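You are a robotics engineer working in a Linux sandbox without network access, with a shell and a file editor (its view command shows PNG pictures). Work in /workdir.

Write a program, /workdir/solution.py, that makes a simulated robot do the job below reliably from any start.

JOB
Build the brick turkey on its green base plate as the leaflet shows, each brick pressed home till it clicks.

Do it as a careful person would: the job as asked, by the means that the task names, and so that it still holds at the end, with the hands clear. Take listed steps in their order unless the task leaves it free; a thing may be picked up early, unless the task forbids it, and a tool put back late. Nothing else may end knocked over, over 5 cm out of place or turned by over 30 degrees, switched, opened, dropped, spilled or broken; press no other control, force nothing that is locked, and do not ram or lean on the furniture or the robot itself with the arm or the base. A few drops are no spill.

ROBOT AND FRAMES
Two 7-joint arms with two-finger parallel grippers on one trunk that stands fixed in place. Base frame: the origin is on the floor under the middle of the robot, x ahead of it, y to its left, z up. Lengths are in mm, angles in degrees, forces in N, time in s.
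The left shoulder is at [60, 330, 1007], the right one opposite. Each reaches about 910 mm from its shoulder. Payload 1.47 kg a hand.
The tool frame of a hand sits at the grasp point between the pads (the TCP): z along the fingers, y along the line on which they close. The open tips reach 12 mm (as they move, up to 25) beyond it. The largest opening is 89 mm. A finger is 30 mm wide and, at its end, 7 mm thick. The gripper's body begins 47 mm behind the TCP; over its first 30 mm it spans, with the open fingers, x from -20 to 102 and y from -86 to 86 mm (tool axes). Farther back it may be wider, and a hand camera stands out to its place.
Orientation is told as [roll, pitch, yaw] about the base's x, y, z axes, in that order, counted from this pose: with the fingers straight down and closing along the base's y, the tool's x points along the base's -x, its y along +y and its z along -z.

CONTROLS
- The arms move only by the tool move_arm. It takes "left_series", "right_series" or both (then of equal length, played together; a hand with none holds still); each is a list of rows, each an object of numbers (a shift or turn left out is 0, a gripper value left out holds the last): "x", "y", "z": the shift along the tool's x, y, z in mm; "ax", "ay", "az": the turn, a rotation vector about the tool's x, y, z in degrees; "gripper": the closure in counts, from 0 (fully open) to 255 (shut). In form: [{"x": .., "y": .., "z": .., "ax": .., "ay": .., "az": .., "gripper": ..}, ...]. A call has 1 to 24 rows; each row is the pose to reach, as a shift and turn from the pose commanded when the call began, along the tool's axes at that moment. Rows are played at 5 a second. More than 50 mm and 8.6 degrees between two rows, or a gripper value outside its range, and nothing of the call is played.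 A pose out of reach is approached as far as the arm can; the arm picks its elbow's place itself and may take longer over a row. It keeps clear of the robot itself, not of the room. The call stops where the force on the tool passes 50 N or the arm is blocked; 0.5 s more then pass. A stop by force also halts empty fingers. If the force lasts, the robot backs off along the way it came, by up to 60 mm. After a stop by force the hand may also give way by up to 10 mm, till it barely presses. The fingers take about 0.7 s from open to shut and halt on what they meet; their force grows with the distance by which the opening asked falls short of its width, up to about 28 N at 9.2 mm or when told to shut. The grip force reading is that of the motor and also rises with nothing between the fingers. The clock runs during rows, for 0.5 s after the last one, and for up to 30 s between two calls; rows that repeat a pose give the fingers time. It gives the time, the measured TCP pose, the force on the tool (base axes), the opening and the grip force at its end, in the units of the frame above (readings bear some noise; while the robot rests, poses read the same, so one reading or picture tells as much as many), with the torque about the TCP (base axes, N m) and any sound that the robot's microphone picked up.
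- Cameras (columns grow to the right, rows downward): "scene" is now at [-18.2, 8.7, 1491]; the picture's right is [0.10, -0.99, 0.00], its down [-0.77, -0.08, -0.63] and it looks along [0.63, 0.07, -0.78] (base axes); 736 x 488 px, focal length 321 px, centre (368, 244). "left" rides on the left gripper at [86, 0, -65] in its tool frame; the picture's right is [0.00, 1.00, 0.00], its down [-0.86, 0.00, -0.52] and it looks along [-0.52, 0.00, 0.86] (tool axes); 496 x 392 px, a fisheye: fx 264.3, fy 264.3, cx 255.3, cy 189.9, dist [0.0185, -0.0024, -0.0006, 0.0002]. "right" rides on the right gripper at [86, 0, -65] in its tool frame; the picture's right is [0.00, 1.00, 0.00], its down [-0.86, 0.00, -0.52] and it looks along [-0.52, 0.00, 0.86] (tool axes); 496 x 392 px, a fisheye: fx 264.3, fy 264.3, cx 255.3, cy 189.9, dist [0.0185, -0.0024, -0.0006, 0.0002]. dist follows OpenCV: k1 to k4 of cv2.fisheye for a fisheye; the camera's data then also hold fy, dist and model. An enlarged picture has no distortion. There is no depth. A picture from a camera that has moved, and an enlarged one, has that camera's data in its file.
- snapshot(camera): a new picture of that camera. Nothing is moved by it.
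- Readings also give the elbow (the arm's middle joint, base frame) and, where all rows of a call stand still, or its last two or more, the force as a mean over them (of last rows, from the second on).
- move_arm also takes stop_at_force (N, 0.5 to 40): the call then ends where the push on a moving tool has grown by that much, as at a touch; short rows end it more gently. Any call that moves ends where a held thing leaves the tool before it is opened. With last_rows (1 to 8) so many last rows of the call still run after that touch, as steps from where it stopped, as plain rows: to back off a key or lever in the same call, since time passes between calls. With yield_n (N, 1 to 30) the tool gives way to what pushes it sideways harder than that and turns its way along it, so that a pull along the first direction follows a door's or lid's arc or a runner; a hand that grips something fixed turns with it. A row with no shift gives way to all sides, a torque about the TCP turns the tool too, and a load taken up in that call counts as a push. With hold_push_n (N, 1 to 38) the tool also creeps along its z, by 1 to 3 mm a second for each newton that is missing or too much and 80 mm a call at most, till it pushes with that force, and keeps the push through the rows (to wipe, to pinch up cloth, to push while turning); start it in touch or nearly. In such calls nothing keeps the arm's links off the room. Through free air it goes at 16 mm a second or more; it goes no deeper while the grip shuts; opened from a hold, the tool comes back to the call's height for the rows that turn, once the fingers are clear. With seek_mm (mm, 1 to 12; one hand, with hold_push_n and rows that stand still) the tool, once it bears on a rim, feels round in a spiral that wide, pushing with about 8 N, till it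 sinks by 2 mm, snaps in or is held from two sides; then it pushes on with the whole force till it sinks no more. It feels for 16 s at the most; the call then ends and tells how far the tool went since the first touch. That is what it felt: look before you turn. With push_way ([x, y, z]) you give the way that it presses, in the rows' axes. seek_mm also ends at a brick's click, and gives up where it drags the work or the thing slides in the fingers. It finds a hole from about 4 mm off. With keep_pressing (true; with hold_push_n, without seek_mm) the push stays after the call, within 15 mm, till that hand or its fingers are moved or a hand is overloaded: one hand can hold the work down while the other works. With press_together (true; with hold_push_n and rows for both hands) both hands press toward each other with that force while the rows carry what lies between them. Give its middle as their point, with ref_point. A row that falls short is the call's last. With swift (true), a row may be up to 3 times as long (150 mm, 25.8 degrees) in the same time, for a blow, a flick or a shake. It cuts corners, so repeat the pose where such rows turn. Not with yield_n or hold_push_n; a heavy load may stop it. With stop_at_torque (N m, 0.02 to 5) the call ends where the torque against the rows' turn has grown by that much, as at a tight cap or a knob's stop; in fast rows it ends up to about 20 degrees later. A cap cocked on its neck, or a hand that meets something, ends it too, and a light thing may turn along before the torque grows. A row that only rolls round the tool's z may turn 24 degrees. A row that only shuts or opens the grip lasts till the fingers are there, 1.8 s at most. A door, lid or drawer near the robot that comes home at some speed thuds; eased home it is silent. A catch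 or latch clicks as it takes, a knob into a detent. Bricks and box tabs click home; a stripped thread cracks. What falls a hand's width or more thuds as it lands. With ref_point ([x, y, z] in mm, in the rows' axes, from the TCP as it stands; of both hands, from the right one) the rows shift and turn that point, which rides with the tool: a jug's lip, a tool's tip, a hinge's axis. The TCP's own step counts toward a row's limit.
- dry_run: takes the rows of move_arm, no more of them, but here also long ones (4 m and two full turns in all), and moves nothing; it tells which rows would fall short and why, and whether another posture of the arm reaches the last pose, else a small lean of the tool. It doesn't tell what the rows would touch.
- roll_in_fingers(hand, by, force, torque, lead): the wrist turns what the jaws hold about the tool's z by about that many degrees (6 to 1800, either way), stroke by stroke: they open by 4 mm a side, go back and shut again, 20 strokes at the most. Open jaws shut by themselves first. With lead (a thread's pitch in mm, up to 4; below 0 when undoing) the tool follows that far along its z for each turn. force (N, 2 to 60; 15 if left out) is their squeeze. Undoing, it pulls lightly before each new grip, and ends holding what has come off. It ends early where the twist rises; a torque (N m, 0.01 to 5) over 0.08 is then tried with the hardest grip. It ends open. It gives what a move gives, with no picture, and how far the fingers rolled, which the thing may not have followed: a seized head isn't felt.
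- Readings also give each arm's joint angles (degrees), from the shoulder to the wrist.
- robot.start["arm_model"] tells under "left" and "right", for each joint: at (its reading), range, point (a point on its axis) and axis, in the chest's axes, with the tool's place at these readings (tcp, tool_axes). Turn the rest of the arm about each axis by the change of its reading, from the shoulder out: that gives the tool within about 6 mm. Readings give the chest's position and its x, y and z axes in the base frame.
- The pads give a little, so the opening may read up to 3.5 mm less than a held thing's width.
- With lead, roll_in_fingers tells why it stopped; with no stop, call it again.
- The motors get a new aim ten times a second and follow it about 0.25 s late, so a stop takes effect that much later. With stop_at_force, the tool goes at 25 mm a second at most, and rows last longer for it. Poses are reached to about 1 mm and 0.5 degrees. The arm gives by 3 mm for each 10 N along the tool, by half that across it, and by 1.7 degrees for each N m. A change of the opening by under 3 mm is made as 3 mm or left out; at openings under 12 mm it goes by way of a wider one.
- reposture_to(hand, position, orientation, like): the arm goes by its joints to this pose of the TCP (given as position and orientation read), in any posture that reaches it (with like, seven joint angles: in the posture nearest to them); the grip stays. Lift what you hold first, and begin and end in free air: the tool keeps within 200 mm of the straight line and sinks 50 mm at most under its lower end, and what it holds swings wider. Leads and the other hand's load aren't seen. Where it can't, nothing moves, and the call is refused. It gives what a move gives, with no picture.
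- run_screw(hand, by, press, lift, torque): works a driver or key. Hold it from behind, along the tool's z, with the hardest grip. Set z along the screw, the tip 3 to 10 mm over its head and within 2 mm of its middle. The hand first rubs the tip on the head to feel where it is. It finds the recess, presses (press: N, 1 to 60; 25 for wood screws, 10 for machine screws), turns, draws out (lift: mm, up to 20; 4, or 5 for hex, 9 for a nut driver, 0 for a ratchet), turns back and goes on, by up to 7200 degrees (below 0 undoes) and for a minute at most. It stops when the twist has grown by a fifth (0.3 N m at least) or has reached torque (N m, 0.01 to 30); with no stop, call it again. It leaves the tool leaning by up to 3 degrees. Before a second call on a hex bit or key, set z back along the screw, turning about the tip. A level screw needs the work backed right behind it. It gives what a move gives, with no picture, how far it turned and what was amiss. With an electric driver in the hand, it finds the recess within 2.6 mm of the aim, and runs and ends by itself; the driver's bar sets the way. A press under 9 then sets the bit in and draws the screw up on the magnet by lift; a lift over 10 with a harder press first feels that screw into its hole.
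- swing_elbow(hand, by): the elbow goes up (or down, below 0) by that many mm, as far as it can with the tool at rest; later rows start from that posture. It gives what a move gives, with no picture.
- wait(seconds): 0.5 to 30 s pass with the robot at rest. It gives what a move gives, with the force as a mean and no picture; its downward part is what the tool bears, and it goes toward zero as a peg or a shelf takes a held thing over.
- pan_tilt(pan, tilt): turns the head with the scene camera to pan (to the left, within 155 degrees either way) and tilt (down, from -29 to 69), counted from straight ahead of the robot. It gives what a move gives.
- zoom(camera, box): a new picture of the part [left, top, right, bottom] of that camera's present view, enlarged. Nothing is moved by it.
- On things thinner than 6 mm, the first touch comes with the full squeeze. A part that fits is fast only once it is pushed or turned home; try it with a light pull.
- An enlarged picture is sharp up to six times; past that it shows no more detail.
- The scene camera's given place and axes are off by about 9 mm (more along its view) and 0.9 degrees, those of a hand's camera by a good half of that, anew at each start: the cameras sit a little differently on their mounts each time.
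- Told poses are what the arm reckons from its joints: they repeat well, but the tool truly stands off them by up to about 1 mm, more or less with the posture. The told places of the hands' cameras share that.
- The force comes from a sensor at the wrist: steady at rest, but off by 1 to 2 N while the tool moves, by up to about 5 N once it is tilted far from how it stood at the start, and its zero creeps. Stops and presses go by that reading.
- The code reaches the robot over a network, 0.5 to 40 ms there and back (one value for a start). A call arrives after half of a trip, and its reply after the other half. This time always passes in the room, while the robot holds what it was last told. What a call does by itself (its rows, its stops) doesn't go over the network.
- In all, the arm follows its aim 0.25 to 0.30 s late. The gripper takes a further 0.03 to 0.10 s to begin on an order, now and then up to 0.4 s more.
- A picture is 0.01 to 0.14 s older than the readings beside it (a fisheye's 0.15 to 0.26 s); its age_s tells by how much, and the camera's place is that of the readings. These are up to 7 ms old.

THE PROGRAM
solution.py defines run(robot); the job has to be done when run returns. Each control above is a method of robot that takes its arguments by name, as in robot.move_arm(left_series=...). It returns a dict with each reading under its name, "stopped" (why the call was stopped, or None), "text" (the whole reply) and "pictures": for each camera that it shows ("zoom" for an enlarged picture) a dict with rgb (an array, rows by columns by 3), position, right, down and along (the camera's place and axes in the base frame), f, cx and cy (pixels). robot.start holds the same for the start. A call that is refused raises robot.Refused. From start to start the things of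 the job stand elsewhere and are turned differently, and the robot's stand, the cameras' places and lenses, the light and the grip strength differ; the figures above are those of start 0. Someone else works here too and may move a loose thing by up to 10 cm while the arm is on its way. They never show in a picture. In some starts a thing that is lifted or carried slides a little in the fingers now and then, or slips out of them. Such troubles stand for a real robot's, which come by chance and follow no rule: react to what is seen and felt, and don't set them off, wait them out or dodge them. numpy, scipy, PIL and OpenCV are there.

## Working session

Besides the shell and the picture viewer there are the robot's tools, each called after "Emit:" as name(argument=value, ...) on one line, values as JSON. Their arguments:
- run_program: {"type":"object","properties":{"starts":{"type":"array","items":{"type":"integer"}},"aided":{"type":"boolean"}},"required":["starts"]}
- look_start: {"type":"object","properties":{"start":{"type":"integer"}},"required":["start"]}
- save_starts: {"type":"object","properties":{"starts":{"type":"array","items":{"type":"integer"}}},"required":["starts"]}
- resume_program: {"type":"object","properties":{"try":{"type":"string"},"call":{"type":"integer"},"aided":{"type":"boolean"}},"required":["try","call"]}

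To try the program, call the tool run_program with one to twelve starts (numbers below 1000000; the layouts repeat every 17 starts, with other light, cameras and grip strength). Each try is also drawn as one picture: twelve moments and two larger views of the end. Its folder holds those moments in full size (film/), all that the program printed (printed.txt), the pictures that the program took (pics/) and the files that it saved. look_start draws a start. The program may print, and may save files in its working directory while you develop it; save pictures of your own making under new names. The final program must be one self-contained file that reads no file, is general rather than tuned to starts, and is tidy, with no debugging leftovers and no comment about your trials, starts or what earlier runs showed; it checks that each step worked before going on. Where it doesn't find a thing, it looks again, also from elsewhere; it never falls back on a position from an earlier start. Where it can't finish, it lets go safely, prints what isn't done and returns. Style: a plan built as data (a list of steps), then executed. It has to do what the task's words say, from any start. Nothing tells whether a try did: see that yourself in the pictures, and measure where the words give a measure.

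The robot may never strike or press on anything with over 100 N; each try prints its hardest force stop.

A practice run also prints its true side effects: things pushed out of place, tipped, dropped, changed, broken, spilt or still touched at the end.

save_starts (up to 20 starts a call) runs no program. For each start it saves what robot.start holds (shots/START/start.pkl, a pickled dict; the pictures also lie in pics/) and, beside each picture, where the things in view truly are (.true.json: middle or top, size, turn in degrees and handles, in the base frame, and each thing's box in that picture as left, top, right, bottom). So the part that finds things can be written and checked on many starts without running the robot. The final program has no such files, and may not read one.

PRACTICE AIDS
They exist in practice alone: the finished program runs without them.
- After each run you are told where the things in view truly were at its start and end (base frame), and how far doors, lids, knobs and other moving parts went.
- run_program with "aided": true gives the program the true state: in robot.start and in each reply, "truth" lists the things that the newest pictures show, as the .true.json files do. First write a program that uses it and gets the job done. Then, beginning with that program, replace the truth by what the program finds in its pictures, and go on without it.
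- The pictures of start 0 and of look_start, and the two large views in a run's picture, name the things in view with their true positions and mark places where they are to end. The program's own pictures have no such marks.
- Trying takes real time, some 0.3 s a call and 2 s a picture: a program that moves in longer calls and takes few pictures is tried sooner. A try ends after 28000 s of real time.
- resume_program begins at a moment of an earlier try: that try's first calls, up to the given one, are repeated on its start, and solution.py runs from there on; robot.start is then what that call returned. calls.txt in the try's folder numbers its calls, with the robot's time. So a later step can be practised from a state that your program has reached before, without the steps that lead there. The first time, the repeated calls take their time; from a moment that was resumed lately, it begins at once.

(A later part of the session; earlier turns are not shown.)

```bash
cd /workdir && cat src/60_build.py
```

```text
# ---------------------------------------------------------------- building

EASY_RADIUS, EASY_GAP = 640.0, 140.0
ATTEMPTS = 5
TURNS = sorted(range(-150, 181, 30), key=abs)
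ASIDE, HOVER, DRIFT = 2.5, STUD_H + 2, 0.15
HAND_CAMERA_SPREAD = (6, 6, 10, 0.6, 0.6, 0.6)
SCENE_CAMERA_SPREAD = (9, 9, 20, 1, 1, 1)


def box_round(centre, reach):
    return np.asarray(centre) + np.array(list(product(*[(-r, r) for r in reach])))


class Builder:
    def __init__(self, robot):
        self.robot, self.bench = robot, Bench()
        self.arms = [Arm(robot, side, self.bench) for side in ("left", "right")]
        self.scene_correction = None
        self.todo, self.setbacks = [], 0
        self.random = np.random.default_rng(0)

    # ------------------------------------------------------------ looking

    def scene_view(self, centre, reach):
        lens = self.robot.start["pictures"]["scene"]
        correction = np.eye(4) if self.scene_correction is None else self.scene_correction
        points = centre + np.array([(reach[0], 0, 0), (-reach[0], 0, 0), (0, reach[1], 0), (0, -reach[1], 0)])
        return View(zoom(self.robot, "scene", lens, camera_frame(lens) @ correction, points), correction)

    def survey(self):
        """Finds the mat, the model and the bricks still to be used, with the arms out of the way."""
        bench = self.bench
        for arm in sorted(self.arms, key=lambda arm: -arm.read("position")[2]):
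            arm.park()
        near = bench.find_mat(self.scene_view((600, 0, bench.level), (400, 800)))
        known = bench.base
        sighting = bench.find_model(self.scene_view(near, (150, 150)), near)
        if self.scene_correction is None and known is not None and any(arm.calibrated for arm in self.arms):
            if abs(wrapped(yaw_of(known) - yaw_of(sighting.frame))) > 90:
                known = known @ pose(yaw=180)
            self.scene_correction, base, _ = calibrate([sighting], known, [0.1] * 6, SCENE_CAMERA_SPREAD)
            bench.place_model(base)
            bench.find_mat(self.scene_view((600, 0, bench.level), (400, 800)))
        elif not any(arm.calibrated for arm in self.arms):
            bench.level = bench.base[2, 3]
        middle = np.r_[bench.mat.mean(axis=0), bench.level]
        centres = [middle + [20, y, 8] for y in (-360, 0, 360)]
        charts = [Chart(self.scene_view(centre, (240, 260)), centre, (260, 260)) for centre in centres]
        bench.find_loose(charts, [step.kind for step in self.todo] if self.scene_correction is not None else [])

    def missing(self):
        return Counter(step.kind for step in self.todo) - Counter(brick.kind for brick in self.bench.loose)

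    def search(self):
        """Looks for missing bricks with the hands' cameras: from all sides of the model, then all over the mat."""
        bench = self.bench
        stations = [(bench.base[:2, 3], twist) for twist in (0, 120, -120)]
        stations += [(place, 0) for place in sorted(bench.places(-60, 170), key=lambda place: place[1])]
        for place, twist in stations:
            if not self.missing():
                return
            arm = min(self.arms, key=lambda arm: arm.radius(place))
            self.engage(arm)
            radius, azimuth = arm.polar(pose((*place, 0)))[:2]
            hands = (arm.from_polar((r, azimuth, bench.level + 200, twist, 0, 0, 0)) for r in np.arange(radius, 300, -10))
            if (hand := next((h for h in hands if arm.reaches(h) and bench.room_to_clutter(h) > 20), None)) is not None:
                arm.travel(hand, MAX_OPENING)
                view = arm.look(box_round((*place, bench.level), (120, 120, 0)))
                bench.find_stray(view, place, self.missing(), arm.blinds())

    def engage(self, arm):
        """Makes this the arm at work."""
        for other in self.arms:
            if other is not arm:
                other.park()
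        if not arm.calibrated:
            self.calibrate_hand(arm)

    def calibrate_hand(self, arm):
        """Finds how the hand's camera sits, from three views of the model. The first hand also feels
        how high the model stands."""
        bench, sightings, first = self.bench, [], not any(other.calibrated for other in self.arms)

        def go(inward, sideways, twist, height):
            radius, azimuth = arm.polar(bench.base)[:2]
            arm.travel(arm.from_polar((min(radius, 710) - inward, azimuth + np.degrees(sideways / radius),
                                       bench.top + height, twist, 0, 0, 0)), MAX_OPENING)

        stations = ((30, -30, -90), (50, 0, 0), (30, 30, 90))[::arm.sign]
        if first:
            go(*stations[0], 160)
            self.find_level(arm)
        for station in stations:
            go(*station, 95)
            sightings.append(self.sight_model(arm, 30, (10, 10, 10, 2, 2, 5)))
            bench.base = sightings[-1].frame
        bench.base = pose(np.mean([s.frame[:3, 3] for s in sightings], axis=0), yaw_of(bench.base))
        if first:
            self.touch_model(arm)
            bench.level = arm.hand[2, 3] - tip_length(0) - (bench.top - bench.level)
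            arm.move(raised(arm.hand, 50))
        correction, base, misfit = calibrate(sightings, levelled(bench.base, bench.level),
                                             (20, 20, 0.01, 0.01, 0.01, 10), HAND_CAMERA_SPREAD)
        if misfit > 4:
            raise Setback("the views of the base plate disagree")
        arm.correction, arm.calibrated, bench.base = correction, True, base

    def find_level(self, arm):
        """Finds the plate at any height near that which the head's camera gave."""
        bench = self.bench
        view = arm.look(box_round(bench.base[:3, 3], (110, 110, 0)))
        sightings = [spot(view, bench.built, turned(raised(bench.base, height), (0, -4, 4)), 60,
                          (10, 10, 15, 2, 2, 5), arm.blinds()) for height in range(-60, 61, 20)]
        best = max(filter(None, sightings), key=lambda sighting: sighting.support, default=None)
        if best is None:
            raise Setback("the base plate isn't where it was")
        bench.base, bench.level = best.frame, best.frame[2, 3]

    def sight_model(self, arm, radius, spread, view=None, blinds=()):
        bench = self.bench
        view = view or arm.look(box_round(bench.base[:3, 3], (75, 75, 0)))
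        guesses = turned(bench.base, (0, -4, 4) if radius > 10 else (0,))
        sighting = spot(view, bench.built, guesses, radius, spread, arm.blinds() + list(blinds))
        if sighting is None:
            raise Setback("the model isn't where it was")
        return sighting

    def locate_model(self, arm, radius, view=None, blinds=()):
        bench = self.bench
        sighting = self.sight_model(arm, radius, (5, 5, 1, 0.5, 0.5, 5), view, blinds)
        bench.base = sighting.steadied(levelled(bench.base, bench.level), np.inf)

    def touch_model(self, arm):
        """Sets the shut fingertips on the model's highest studs."""
        bench = self.bench
        kind, place = max(bench.built, key=lambda part: part[1][2, 3] + part[0].height)
        top = apply(bench.base @ place, (*kind.studs.mean(axis=0), kind.height + STUD_H + tip_length(0)))
        radius, azimuth = arm.polar(pose(top))[:2]
        hand = arm.from_polar((min(radius, 712), azimuth, top[2], np.clip(arm.polar(arm.hand)[3], -90, 90), 0, 0, 0))
        arm.travel(raised(hand, 30), 0)
        if not arm.feel(raised(hand, -25), force=3, step=3):
            raise Setback("the fingers didn't meet the model")

    # ------------------------------------------------------------ choosing grips

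    def pick_cost(self, arm, brick, frame, grip):
        """What it costs this arm to take the brick so, and the opening to come with; None if it can't.
        After setbacks the cost is partly chance, so that other ways get tried."""
        bench, hand = self.bench, frame @ grip.frame
        if tilt_of(hand) > 35 or not (arm.reaches(hand) and arm.reaches(raised(hand, LOOK_HEIGHT))):
            return None
        opening = min(grip.width + 12, MAX_OPENING)
        if bench.leeway(hand, opening, brick) < 3.5:
            opening = min(grip.width + 7, MAX_OPENING)
            if bench.leeway(hand, opening, brick) < 2:
                return None
        twist = arm.polar(hand)[3]
        cost = abs(twist - arm.polar(arm.hand)[3]) + 8 * max(0, abs(twist) - 130) + 200 * arm.parked
        cost += 5 * max(0, 25 - arm.slack(hand)) + 20 * max(0, 20 - bench.room_to_clutter(hand, opening))
        cost += 50 * max(0, 8 - bench.room(hand, grip.width + 12, brick))
        return cost + self.random.uniform(0, 300 * max(0, self.setbacks - 1)), opening

    def ways(self, step, bricks):
        """The ways to take one of the bricks straight to its place, best first."""
        ways = []
        for arm, grip in product(self.arms, grips_for(step)):
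            goal = self.bench.base @ step.place @ grip.frame
            if not arm.reaches(raised(goal, 30)):
                continue
            for brick in bricks:
                for frame in symmetries(brick):
                    if pick := self.pick_cost(arm, brick, frame, grip):
                        turn = abs(arm.polar(goal)[3] - arm.polar(frame @ grip.frame)[3])
                        stretch = 10 * max(0, 35 - arm.slack(goal)) + 8 * max(0, abs(arm.polar(goal)[3]) - 130)
                        ways.append(Way(pick[0] + turn + stretch, arm, brick, frame, grip, pick[1]))
        return sorted(ways, key=lambda way: way.cost)

    def usable(self, brick, frame, step):
        """Whether the step could be done with the brick if it lay in this pose."""
        brick.frame, actual = frame, brick.frame
        ways = self.ways(step, [brick])
        brick.frame = actual
        return bool(ways)

    def ways_to_move(self, brick):
        """The best way to take the brick for each arm and each direction of the fingers, best first."""
        ways = [Way(pick[0] + cost, arm, brick, brick.frame, grip, pick[1])
                for arm, (grip, cost) in product(self.arms, grips_to_move(brick))
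                if (pick := self.pick_cost(arm, brick, brick.frame, grip))]
        best = {}
        for way in sorted(ways, key=lambda way: way.cost):
            best.setdefault((way.arm, *way.grip.frame[:3, 1].round()), way)
        return best.values()

    # ------------------------------------------------------------ taking and moving bricks

    def look_closely(self, way):
        """Goes over the brick, and gives its pose as the hand's camera sees it."""
        arm, brick, frame = way.arm, way.brick, way.frame
        for _ in range(3):
            arm.travel(raised(frame @ way.grip.frame, LOOK_HEIGHT), way.opening)
            view = arm.look(box_round(brick.centre, (brick.kind.radius + 22,) * 2 + (12,)))
            guesses = turned(frame, (0, -8, 8)) + ([levelled(frame, frame[2, 3])] if tilt_of(frame) < 35 else [])
            blinds = arm.blinds() + self.bench.model_blinds()
            sighting = spot(view, [(brick.kind, np.eye(4))], guesses, 20, (8, 8, 4, 6, 6, 10), blinds)
            if sighting is None:
                self.bench.loose.remove(brick)
                self.bench.mirages.append(brick)
                raise Setback(f"the {brick.kind.name} isn't where it was")
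            change = difference(sighting.frame, frame)
            frame = brick.frame = sighting.frame
            if norm(change[:3]) < 12 and norm(change[3:]) < 10:
                break
        brick.frame = sighting.steadied(levelled(frame, self.bench.level), 3, 2)
        return brick.frame

    def pick(self, way):
        """Takes the brick, unless a close look shows that this way won't do; returns whether it did.
        Where the fingertips have to be low, they first feel for what the brick lies on."""
        arm, brick, grip = way.arm, way.brick, way.grip
        self.engage(arm)
        frame = self.look_closely(way)
        hand = frame @ grip.frame
        if self.bench.leeway(hand, way.opening, brick) < 0.5 or arm.slack(hand) < 0:
            return False
        tips = min(apply(hand, solid.corners)[:, 2].min() for solid in hand_solids(round(way.opening)))
        gap = min(tips - apply(frame, brick.kind.hull)[:, 2].min(), self.bench.room_below(hand, way.opening))
        low = gap < 4
        arm.move(hand @ pose((0, 0, 25)))
        if arm.feel(hand @ pose((0, 0, -(gap + 3) * low)), force=3 if low else 5, step=3 if low else 5):
            rise = arm.hand[2, 3] + max(gap, 1) * low - hand[2, 3]
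            if rise > 3:
                raise Setback(f"the fingers met something beside the {brick.kind.name}")
            hand, frame = raised(hand, rise), raised(frame, rise * low)
        arm.settle(hand, (0.8, 0.6 if low else 2))
        if arm.grip(0) > grip.width + 3.5:
            arm.grip(way.opening)
            arm.move(raised(arm.hand, 1.5))
            arm.grip(0)
        if abs(arm.read("width") - grip.width) > 3.5:
            arm.grip(max(way.opening, arm.read("width") + 6))
            raise Setback(f"the fingers didn't close on the {brick.kind.name}")
        self.bench.loose.remove(brick)
        arm.held = Brick(brick.kind, inv(arm.hand) @ frame)
        return True

    def free_places(self, arm, brick, keep_clear=()):
        """Places on the mat where the brick has room all round, the best first."""
        bench = self.bench
        places = bench.places(45, 24)
        gaps = cdist(places, [bench.base[:2, 3], *keep_clear]).min(axis=1) - BASE.radius - 10
        for other in set(bench.loose) - {brick}:
            gaps = np.minimum(gaps, norm(places - other.centre[:2], axis=1) - other.kind.radius)
        gaps -= brick.kind.radius
        cost = norm(places - brick.centre[:2], axis=1) + 8 * (40 - gaps).clip(0) + 3 * (arm.radius(places) - 620).clip(0)
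        return [places[i] for i in np.argsort(cost) if gaps[i] > min(5, gaps.max() - 1)]

    def relocate(self, brick, step=None, keep_clear=()):
        """Carries a brick to a free place; given a step, to one from which that step can be done.
        One that lies on its side or its top is set down on an edge, so that it tips over.
        Returns False if there is no way to."""
        bench = self.bench
        for way in self.ways_to_move(brick):
            arm, tipping = way.arm, norm(way.grip.tilt) > 5
            yaw = yaw_of(brick.frame @ way.grip.frame) - yaw_of(pose(tilt=way.grip.tilt) @ way.grip.frame)
            turns = TURNS[::-1] if falls_back(brick.kind, way.grip.tilt) else TURNS
            for place, turn in product(self.free_places(arm, brick, keep_clear), turns):
                frame = resting(brick.kind, np.r_[place, bench.level], yaw + turn, way.grip.tilt)
                hand = frame @ way.grip.frame
                if (arm.reaches(raised(hand, LOOK_HEIGHT)) and bench.room(hand, way.opening, brick) > 6
                        and bench.room_to_clutter(hand) > 20
                        and (tipping or not step or self.usable(brick, frame, step))):
                    if self.pick(way):
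                        self.set_down(arm, frame)
                        if tipping:
                            self.survey()
                    return True
        return False

    def set_down(self, arm, frame):
        """Puts the held brick on the mat in this pose."""
        hand = frame @ inv(arm.held.frame)
        arm.travel(raised(hand, 20))
        arm.feel(raised(hand, -6), force=3, step=3)
        arm.let_go(10)
        arm.move(raised(arm.hand, LOOK_HEIGHT))

    # ------------------------------------------------------------ bringing the model near

    def strain(self, places):
        """By how much these places are too far from an arm, or too near the leaflet, to build at ease."""
        gaps = cdist(places, self.bench.clutter[:, :2]).min(axis=1, initial=np.inf)
        radii = np.max([arm.radius(places) for arm in self.arms], axis=0)
        return np.maximum(radii - EASY_RADIUS, EASY_GAP - gaps).clip(0)

    def bring_near(self):
        """Slides the model over the mat to where both arms work at ease, clearing its way first."""
        bench = self.bench
        here, sites = bench.base[:2, 3], bench.places(70, 12)
        strains = self.strain(sites)
        if self.strain([here])[0] < strains.min() + (18 if len(bench.built) == 1 else 45):
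            return
        sites = sites[strains < strains.min() + 5]

        def in_the_way(site):
            corners = apply(bench.base, BASE.body.corners)
            swept = Solid(np.r_[corners - 30 * UP, corners + np.r_[site - here, 60], corners + 60 * UP,
                                corners + np.r_[site - here, -30]])
            return [b for b in bench.loose if swept.distance(apply(b.frame, b.kind.points)).min() < 15]

        site = min(sites, key=lambda site: norm(site - here) + 100 * len(in_the_way(site)))
        for _ in range(len(bench.loose)):
            if not any(self.relocate(brick, keep_clear=np.linspace(here, site, 5)) for brick in in_the_way(site)):
                break
        arm = min(self.arms, key=lambda arm: arm.radius(here))
        self.engage(arm)
        self.touch_model(arm)
        start = arm.hand
        arm.play([start] * 4 + line(start, pose((*(site - here), 0)) @ start, 6), hold_push_n=8)
        bench.base = pose((*(arm.hand - start)[:2, 3], 0)) @ bench.base
        arm.move(raised(arm.hand, 60), MAX_OPENING)
        self.locate_model(arm, 30)
        bench.place_model(bench.base)

    # ------------------------------------------------------------ attaching a brick

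    def measure(self, arm, step, guesses, radius):
        """Finds the step's brick and the model in one picture, and gives the brick's sighting."""
        bench, kind = self.bench, step.kind
        around = box_round((bench.base @ step.place)[:3, 3], (55, 55, 0))
        view = arm.look(np.r_[around, apply(guesses[0], kind.hull)])
        brick = spot(view, [(kind, np.eye(4))], guesses, 8, (3, 3, 3, 3, 3, 3), arm.blinds())
        if brick is None:
            raise Setback(f"the {kind.name} isn't where it should be")
        self.locate_model(arm, radius, view, [(kind, brick.frame)])
        return brick

    def measure_held(self, arm, step):
        """Measures the model and the held brick, which may have slid or turned between the pads."""
        slides = [pose((0, 0, z), tilt=(0, turn, 0)) for z in (0, -3, 3, -7) for turn in (0, -7, 7, -15, 15)]
        middle = pose(arm.held.centre)
        guesses = [arm.hand @ middle @ slide @ inv(middle) @ arm.held.frame for slide in slides]
        sighting = self.measure(arm, step, guesses, 24)
        arm.held.frame = inv(arm.hand) @ sighting.steadied(arm.hand @ arm.held.frame, 2)

    def misplacement(self, step, frame):
        """How far a brick in this pose is from its place: (sideways, upward)."""
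        offset = (inv(self.bench.base @ step.place) @ frame)[:3, 3]
        return norm(offset[:2]), offset[2]

    def over(self, arm, step, height, aside):
        """The hand's pose that has the held brick this high over its place."""
        offset = pose((*(aside * np.array(step.away)), height))
        return self.bench.base @ offset @ step.place @ inv(arm.held.frame)

    def line_up(self, arm, step):
        """Brings the held brick down beside its neighbours, and sets it on its studs. Where it is
        in line with them, it comes to rest a mm below their tops."""
        bench = self.bench
        clear = max(bench.top - (bench.base @ step.place)[2, 3], STUD_H) + 14
        arm.travel(self.over(arm, step, clear, ASIDE))
        for _ in range(3):
            self.measure_held(arm, step)
            change = difference(self.over(arm, step, clear, ASIDE), arm.hand)
            if norm(change[:3]) < 5 and norm(change[3:]) < 3:
                break
            arm.move(self.over(arm, step, clear, ASIDE))
        arm.follow(line(arm.aim, self.over(arm, step, clear - 4, ASIDE)))
        if arm.feel(self.over(arm, step, HOVER, ASIDE), step=5):
            raise Setback(f"the {step.kind.name} met something on its way down")
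        hover = pose(DRIFT * arm.inward) @ self.over(arm, step, HOVER, 0.1)
        for tries_left in (3, 2, 1, 0):
            arm.settle(hover, (0.35, 2), arm.held.frame[:3, 3])
            if not arm.feel(raised(arm.hand, -10), force=2.5, step=1.5):
                raise Setback(f"there is nothing under the {step.kind.name}")
            sideways, upward = self.misplacement(step, arm.hand @ arm.held.frame)
            if sideways < (0.85 if upward < STUD_H - 0.7 else 0.55) or not tries_left:
                return
            arm.follow([raised(hover, 4), hover])

    def attach(self, arm, step):
        """Presses the held brick onto its place and lets go. Returns whether it is home."""
        self.line_up(arm, step)
        clicked = arm.press(step.force)
        brick, clear = arm.let_go(8), raised(arm.hand, 40)
        arm.move(clear)
        if not (clicked or self.drive_home(arm, step, brick)):
            return False
        self.bench.loose.remove(brick)
        self.bench.built.append((step.kind, step.place))
        return True

    def drive_home(self, arm, step, brick):
        """Until the brick clicks, looks how it sits and presses it with the fingertips.
        Returns False if it is off its studs and has to be taken again."""
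        clear, opening = arm.hand, arm.read("width")
        for share_of_force in (1, 1.15, 1.15, None):
            seat = self.bench.base @ step.place
            brick.frame = self.measure(arm, step, [seat, raised(seat, STUD_H)], 8).frame
            sideways, upward = self.misplacement(step, brick.frame)
            if upward > 2 and (sideways > 1 or not share_of_force):
                return False
            if share_of_force and self.press_top(arm, step, yaw_of(clear), share_of_force * step.force):
                return True
            arm.move(clear, opening)
        print(f"{step}: the brick sits in its place, but no click was heard")
        return True

    def over_top(self, step, yaw):
        """The hand's pose that has the shut fingertips just over the step's brick. A slope is pressed
        on its ridge, with their edge, since a press on its studs leaves it cocked."""
        height = step.kind.height + 2 * STUD_H + 4 + tip_length(0)
        if step.kind.form == "slope":
            return pose(apply(self.bench.base @ step.place, (FINGER_WIDTH / 2 - 1.7, 0, height)), yaw)
        return pose(apply(self.bench.base, step.place[:3, 3] + (*step.hand_shift, height)), yaw)

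    def press_top(self, arm, step, yaw, force):
        """Presses on the step's brick with the shut fingertips. Returns whether a click was heard."""
        tips = self.over_top(step, yaw)
        arm.travel(raised(tips, 20))
        arm.grip(0)
        arm.move(tips)
        arm.settle(tips, (0.7, 2))
        arm.feel(raised(tips, -18), force=3, step=2)
        clicked = arm.press(force)
        arm.move(raised(tips, 20))
        return clicked

    def firm_up(self):
        """After a joint was heard to pop open, presses on all bricks whose tops lie free."""
        bench = self.bench
        for step in PLAN[:len(bench.built) - 1]:
            for arm, turn in product(sorted(self.arms, key=lambda arm: arm.parked), step.hand_turns):
                yaw = yaw_of(bench.base) + turn
                if arm.reaches(tips := self.over_top(step, yaw)) and bench.room(raised(tips, -5), 0) > 0:
                    self.engage(arm)
                    self.press_top(arm, step, yaw, step.force)
                    break
        for arm in self.arms:
            arm.heard_pop = False

    # ------------------------------------------------------------ the whole job

    def make_way(self, step, bricks):
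        """Moves one of the bricks, or else a neighbour of theirs, so that it can be taken."""
        def distance(other):
            return min(norm(other.centre - brick.centre) for brick in bricks)

        neighbours = sorted((b for b in self.bench.loose if 0 < distance(b) < 110), key=distance)
        if not (any(self.relocate(b, step) for b in bricks) or any(self.relocate(b) for b in neighbours)):
            raise Setback(f"no {step.kind.name} can be taken")

    def do(self, step):
        """Puts the step's brick on the model, after clearing away what is in the way."""
        bench = self.bench
        self.bring_near()
        for _ in range(8):
            if any(arm.heard_pop for arm in self.arms):
                self.firm_up()
            if any(self.relocate(b) for b in bench.loose if b.kind is not step.kind and bench.on_model(b)):
                continue
            bricks = [brick for brick in bench.loose if brick.kind is step.kind]
            bricks = [brick for brick in bricks if bench.on_model(brick)] or bricks
            if not bricks:
                raise Setback(f"no {step.kind.name} is in view")
            if not (ways := self.ways(step, bricks)):
                self.make_way(step, bricks)
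            elif self.pick(ways[0]) and self.attach(ways[0].arm, step):
                return
        raise Setback(f"the {step.kind.name} doesn't go on")

    def empty_hands(self):
        """Lifts the hands clear, and puts down what they still hold."""
        for arm in self.arms:
            if arm.parked:
                continue
            arm.play(line(arm.hand, raised(arm.hand, max(0, self.bench.cruise(arm.hand[:2, 3]) - arm.hand[2, 3]))))
            if arm.held and arm.read("width") > 5:
                place = self.free_places(arm, Brick(arm.held.kind, arm.hand @ arm.held.frame))[0]
                hand = arm.from_polar((*arm.polar(pose((*place, 0)))[:3], 90, 0, 0, 0))
                self.set_down(arm, pose((*place, self.bench.level), yaw_of(hand @ arm.held.frame)))
            arm.held = None

    def get_bearings(self):
        self.empty_hands()
        self.survey()
        if self.scene_correction is None:
            self.engage(min(self.arms, key=lambda arm: arm.radius(self.bench.base[:3, 3])))
            self.survey()
        self.search()

    def build(self, plan):
        troubles = (Setback, self.robot.Refused)
        self.todo = list(plan)
        while self.todo and self.setbacks < ATTEMPTS:
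            try:
                if self.setbacks or self.scene_correction is None:
                    self.get_bearings()
                self.do(self.todo[0])
                self.todo.pop(0)
                self.setbacks = 0
            except troubles as trouble:
                print(f"{self.todo[0]}: {trouble}")
                self.setbacks += 1
        for action in (self.empty_hands, *(arm.park for arm in self.arms)):
            with suppress(*troubles):
                action()
        print("Not done: " + ", ".join(map(str, self.todo)) if self.todo else "The turkey is built.")


def run(robot):
    Builder(robot).build(PLAN)
```

```bash
cd /workdir; cat dev/x_log.py dev/x_drop.py dev/build.sh dev/sum.sh dev/tr.sh dev/lib.py dev/mkresume.py; ls; ls dev; nproc
```

```text
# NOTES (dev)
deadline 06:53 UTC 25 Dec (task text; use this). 


# ---- dev logging
import pickle, traceback, time
np.set_printoptions(suppress=True, linewidth=200, precision=2)
LOG=[]; OUT=open('trace.txt','w'); STATE=dict(clock=0,n=0,tag='')
def T(*a): print(f"[{STATE['clock']:.0f} #{STATE['n']}]",*a,file=OUT,flush=True)
class Proxy:
    def __init__(s,r): s._r=r; s.start=r.start; s.Refused=r.Refused
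    def __getattr__(s,k):
        f=getattr(s._r,k)
        def g(**kw):
            STATE['n']+=1
            r=f(**kw); STATE['clock']=r.get('clock',STATE['clock'])
            if r.get('truth'): STATE['truth']=r['truth']
            if k!='move_arm' and r.get('heard'): T('   HEARD in',k,r['heard'])
            if k=='move_arm':
                h='left' if 'left_series' in kw else 'right'
                ex={a:b for a,b in r.items() if not a.startswith(('left','right','chest','head','stopped')) and a not in('text','truth','pictures','clock')}
                T('   move',h[0],len(kw[h+'_series']),{a:b for a,b in kw.items() if 'series' not in a} or '',r[h+'_position'],r[h+'_orientation'],'F',r[h+'_ft_force'],'w',r[h+'_width'],r[h+'_grasp_force'],(r['stopped'] or '')[:260 if STATE['n']<40 or 'as much as was asked' not in str(r['stopped']) else 18],ex or '')
            return r
        return g
def wrap(cls,name,after=None,before=None):
    f=getattr(cls,name)
    def g(self,*a,**k):
        if before: before(self,*a,**k)
        try: r=f(self,*a,**k)
        except Setback as e:
            if not hasattr(e,'told'): e.told=1; T('SETBACK in',name,e); print(f"[{STATE['clock']:.0f} #{STATE['n']}]",end=' ')
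            raise
        if after: after(self,r,*a,**k)
        return r
    setattr(cls,name,g)
def ps(f): return f"{f[:3,3].round(1)} yaw {yaw_of(f):.1f} tilt {difference(f,pose(yaw=yaw_of(f)))[3:5].round(1)}"
def look_after(arm,view,points):
    b=arm.bench
    LOG.append(dict(n=STATE['n'],side=arm.side,rgb=view.rgb.astype(np.uint8),told=view.told,f=view.focal,c=view.centre,corr=arm.correction,hand=arm.hand,width=arm.read('width'),
        base=b.base.copy(),nbuilt=len(b.built),held=None if arm.held is None else (arm.held.kind.name,arm.held.frame.copy()),tag=STATE['tag'],truth=STATE.get('truth')))
wrap(Arm,'look',look_after)
_spot=spot
def spot(view,parts,guesses,*a,**k):
    s=_spot(view,parts,guesses,*a,**k); guess=guesses[0]
    if s is not None and LOG and LOG[-1]['n']==STATE['n']: LOG[-1].setdefault('spots',[]).append((parts[0][0].name,len(parts),s.frame,s.support,s.body_support))
    T('  spot',parts[0][0].name,len(parts),None if s is None else (f'{s.support:.2f} {s.body_support:.2f}',difference(s.frame,guess).round(1).tolist(),ps(s.frame)))
    return s
def tag(t):
    def f(self,*a,**k): STATE['tag']=t; T(t,*[x for x in a if isinstance(x,Step)])
    return f
wrap(Builder,'survey',lambda s,r,*a:[T('  base',ps(s.bench.base),'level',s.bench.level)]+[T('  loose',b.kind.name,ps(b.frame)) for b in s.bench.loose],tag('survey'))
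wrap(Builder,'calibrate_hand',lambda s,r,arm:T('  calibrated',arm.side,difference(arm.correction,np.eye(4)),ps(s.bench.base)),tag('calib'))
wrap(Builder,'pick',lambda s,r,w:T('  held',ps(w.arm.held.frame),w.arm.read('joint angles')) if r else T('  REPLAN'),lambda s,w:(tag('pick')(s),T('  way',w.arm.side,w.brick.kind.name,ps(w.frame),'cost',round(w.cost),'opening',w.opening)))
wrap(Builder,'attach',lambda s,r,arm,step:T('  home',r,arm.read('joint angles')),tag('attach'))
wrap(Builder,'relocate',None,tag('relocate')); wrap(Builder,'set_down',None,tag('set_down')); wrap(Builder,'touch_model',None,tag('touch')); wrap(Builder,'do',None,tag('do'))
def rel(s,arm,step): return difference(inv(s.bench.base)@arm.hand@arm.held.frame,step.place)
wrap(Builder,'measure',lambda s,r,arm,step,*a:T('  measured',difference(inv(s.bench.base)@r.frame,step.place)) if arm.held is None else None)
wrap(Builder,'drive_home',None,tag('drive_home')); wrap(Builder,'firm_up',None,tag('FIRM_UP')); wrap(Bench,'find_stray',lambda b,r,v,p,k,*a:T('  STRAY',p,[x.name for x in k],'last',b.loose and (b.loose[-1].kind.name,ps(b.loose[-1].frame)))); wrap(Builder,'empty_hands',None,tag('empty')); wrap(Builder,'find_level',None,tag('level'))
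wrap(Builder,'measure_held',lambda s,r,arm,step,*a:(STATE.update(step=step,b=s),T('  in hand',ps(arm.held.frame),'rel',rel(s,arm,step))))
wrap(Arm,'press',lambda arm,r,f:T('  PRESSED',STATE['step'],'grip' if arm.held else 'tips','click',r,rel(STATE['b'],arm,STATE['step']) if arm.held else ''))
wrap(Arm,'feel',lambda arm,r,*a,**k:T('  TOUCH',rel(STATE['b'],arm,STATE['step'])) if arm.held and k.get('force')==2.5 else None)
wrap(Arm,'settle',lambda arm,r,*a,**k:T('  settled',rel(STATE['b'],arm,STATE['step'])) if arm.held else None)
_run=run
def run(robot):
    try: _run(Proxy(robot))
    except Exception: traceback.print_exc(file=OUT); print(traceback.format_exc()[-150:])
    pickle.dump(LOG,open('log.pkl','wb')); OUT.close()


_line_up=Builder.line_up; DROP=dict(rng=None,done=set())
def line_up(self,arm,step):
    i=PLAN.index(step); bench=self.bench
    if DROP['rng'] is None: DROP['rng']=np.random.default_rng(int(abs(bench.base[0,3])*100)); DROP['phase']=DROP['rng'].integers(3)
    rng=DROP['rng']
    if i not in DROP['done'] and i%3==DROP['phase']:
        DROP['done'].add(i)
        clear=max(bench.top-(bench.base@step.place)[2,3],STUD_H)+14
        hand=pose((*rng.uniform(-50,50,2),0))@self.over(arm,step,clear+rng.uniform(0,12),0)
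        if arm.reaches(hand) and bench.room_to_clutter(hand)>10:
            arm.travel(hand); arm.grip(arm.read('width')+8); arm.move(raised(arm.hand,30)); arm.grip(0); T('DROPPED',step); STATE['dropped']=step.kind
            raise Setback('dropped')
    return _line_up(self,arm,step)
Builder.line_up=line_up
def truth_after(s,r,*a):
    for t in STATE.get('truth') or []:
        if 'dropped' in STATE and t['name']==[n for n,k in TN.items() if k is STATE['dropped']][0]: T('  truth',t['name'],t['centre'],t['yaw'],t['tilt'],t['foot_top_z'])
TN={'orange two-by-four building plate':ORANGE_PLATE,'orange two-by-four brick':ORANGE_4,'brown two-by-four brick':BROWN_4,'brown two-by-two brick':BROWN_2,'red two-by-three brick':RED_3,'red two-by-two brick':RED_2,'yellow two-by-four brick':YELLOW_4,'yellow two-by-two sloped brick':YELLOW_SLOPE,'yellow two-by-three building plate':YELLOW_PLATE,'black round brick':BLACK_ROUND}
wrap(Builder,'survey',truth_after); wrap(Bench,'find_stray',truth_after)
#!/bin/bash
# usage: build.sh [extra dev files appended]
cd /workdir; cat src/*.py "$@" > solution.py; python3 -m py_compile solution.py && wc -l solution.py
#!/bin/bash
# sum.sh RUNPREFIX : per start click summary + anomalies
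for d in /workdir/runs/$1*; do echo "== $(basename $d): grip-click $(grep -c 'grip click True' $d/trace.txt) tips-click $(grep -c 'tips click True' $d/trace.txt) touches $(grep -c TOUCH $d/trace.txt) homes $(grep -c 'home True' $d/trace.txt) setdowns $(grep -c set_down $d/trace.txt)"
grep -E "REPLAN|STRAY|FIRM|click False|SETBACK|home False|HEARD|Error|'heard': '[^c]" $d/trace.txt | sed 's/  */ /g' | cut -c1-${W:-130}; done
#!/bin/bash
# tr.sh RUN [from call] [to call] : compact trace
awk -v a=${2:-0} -v b=${3:-99999} '{match($0,/#[0-9]+/); n=substr($0,RSTART+1,RLENGTH-1)+0; if(n>=a&&n<=b)print}' /workdir/runs/$1*/trace.txt | sed 's/stopped in row \([0-9]*\).*as far along as t[a-z]*/ROW\1/; s/stop_at_force/stop/; s/hold_push_n/push/; s/  */ /g' | cut -c1-${W:-200}
import glob,pickle,sys,os
exec(''.join(open(f).read() for f in sorted(glob.glob('/workdir/src/*.py'))))
sys.path.insert(0,'/workdir/dev')
from mont import mont
NAMES={'green base plate':BASE,'orange two-by-four building plate':ORANGE_PLATE,'orange two-by-four brick':ORANGE_4,'brown two-by-four brick':BROWN_4,'brown two-by-two brick':BROWN_2,'red two-by-three brick':RED_3,'red two-by-two brick':RED_2,'yellow two-by-four brick':YELLOW_4,'yellow two-by-two sloped brick':YELLOW_SLOPE,'yellow two-by-three building plate':YELLOW_PLATE,'black round brick':BLACK_ROUND}
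I4=np.eye(4); np.set_printoptions(suppress=True,linewidth=160)
def true_pose(t):
    k=NAMES[t['name']]; return k,pose(np.array(t['centre'])-[0,0,(k.height+STUD_H)/2] if t['tilt'] else [*t['centre'][:2],t['foot_top_z'][0]],t['yaw'])
def draw(view,items,z=2,img=None):
    im=cv2.resize(view.rgb[:,:,::-1].clip(0,255).astype(np.uint8),None,fx=z,fy=z,interpolation=cv2.INTER_CUBIC) if img is None else img
    for o,f in items:
        for p in view.project(apply(f,o.points)):
            cv2.circle(im,tuple(np.round(((p+.5)*z-.5)*16).astype(int)),12,(255,255,0),-1,cv2.LINE_AA,4)
    return im
def load(s): return pickle.load(open(glob.glob(f'/workdir/runs/01[12]_start{s}/log.pkl')[0],'rb'))
def survey_set(s):
    L=load(s)
    if isinstance(L,dict): return L['full'],L['pics'],L['truth']
    return L[0]['pic'],[l['pic'] for l in L if l['tag']=='survey'],L[0]['truth']
import json
def pic(run,n):
    d=glob.glob(f'/workdir/runs/{run}*')[0]; f=glob.glob(f'{d}/pics/{n:03d}_*.png')[0]
    j=json.load(open(f[:-4]+'.json')); j={k:(np.array(v) if isinstance(v,list) else v) for k,v in j.items()}
    j['rgb']=cv2.imread(f)[:,:,::-1].copy(); return j
def logs(run): return pickle.load(open(glob.glob(f'/workdir/runs/{run}*')[0]+'/log.pkl','rb'))
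def view_of(l):
    t=l['told']; return View(dict(right=t[:3,0],down=t[:3,1],along=t[:3,2],position=t[:3,3],f=l['f'],cx=l['c'][0]+.5,cy=l['c'][1]+.5,rgb=l['rgb']),l['corr'])
KN={k.name:k for k in NAMES.values()}
def built(n): return [(BASE,I4)]+[(s.kind,s.place) for s in PLAN[:n-1]]
def blinds_of(l): return [(s,l['hand']) for s in hand_solids(round(l['width']))[2:]]
def wire(im,v,solid,f,z=2,col=(0,0,255)):
    h=cv2.convexHull(((v.project(apply(f,solid.corners))+.5)*z).clip(-4000,4000).astype(np.int32)); cv2.polylines(im,[h],True,col,1)
class Fake:
    Refused=RuntimeError
    def __init__(s,start): s.start=pickle.load(open(f'/workdir/shots/{start%17}/start.pkl','rb'))
def scene_pics(run):
    out=[]
    for f in sorted(glob.glob(glob.glob(f'/workdir/runs/{run}*')[0]+'/pics/*_zoom.json')):
        if json.load(open(f))['position'][2]>1400: out.append(int(os.path.basename(f)[:-10]))
    return out
# mkresume.py RUN CALL 'code' -> dev/x_resume.py ; code runs with b (Builder), arm, step
from lib import *
L=logs(sys.argv[1]); n=int(sys.argv[2]); last=[l for l in L if l['n']<=n+2][-1]
corr={l['side']:l['corr'].tolist() for l in L}
open('/workdir/dev/x_resume.py','w').write(f'''

def _run(robot):
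    robot.start.update(robot.wait(seconds=0.5))
    robot.start['pictures']={{c: robot.snapshot(camera=c)['pictures'][c] for c in ('scene','left','right')}}
    b=Builder(robot); bench=b.bench; corr={corr}
    for a in b.arms:
        if a.side in corr: a.correction,a.calibrated=np.array(corr[a.side]),True
        a.parked=a.side!={last['side']!r}
    arm=[a for a in b.arms if not a.parked][0]
    bench.base=np.array({last['base'].tolist()}); bench.level=bench.base[2,3]
    bench.built+=[(s.kind,s.place) for s in PLAN[:{last['nbuilt']-1}]]; b.todo=PLAN[{last['nbuilt']-1}:]; step=b.todo[0] if b.todo else None
    bench.mat=np.array([[450,-400],[730,-400],[730,400],[450,400]],np.float32); STATE.update(step=step,b=b)
'''+''.join('    '+l+'\n' for l in sys.argv[3].split('\n')))
__pycache__
dev
layouts.txt
pics
runs
shots
solution.py
src
start0
base.py
build.sh
cal.pkl
collect.py
drift.py
e_quant.py
e_wig.py
e_wig2.py
env.pkl
lib.py
mk_env.py
mkresume.py
mock.py
mocklib.py
mont.py
show.py
src_019
src_021
src_023
sum.sh
t_a.py
t_b.py
t_c.py
t_cal.py
t_col.py
t_d.py
t_dim.py
t_dims.py
t_lab.py
t_noise.py
t_slope.py
t_sur.py
t_sur2.py
t_truth.py
tr.sh
x_drop.py
x_exp.py
x_log.py
x_press.py
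x_resume.py
x_survey.py
2
```

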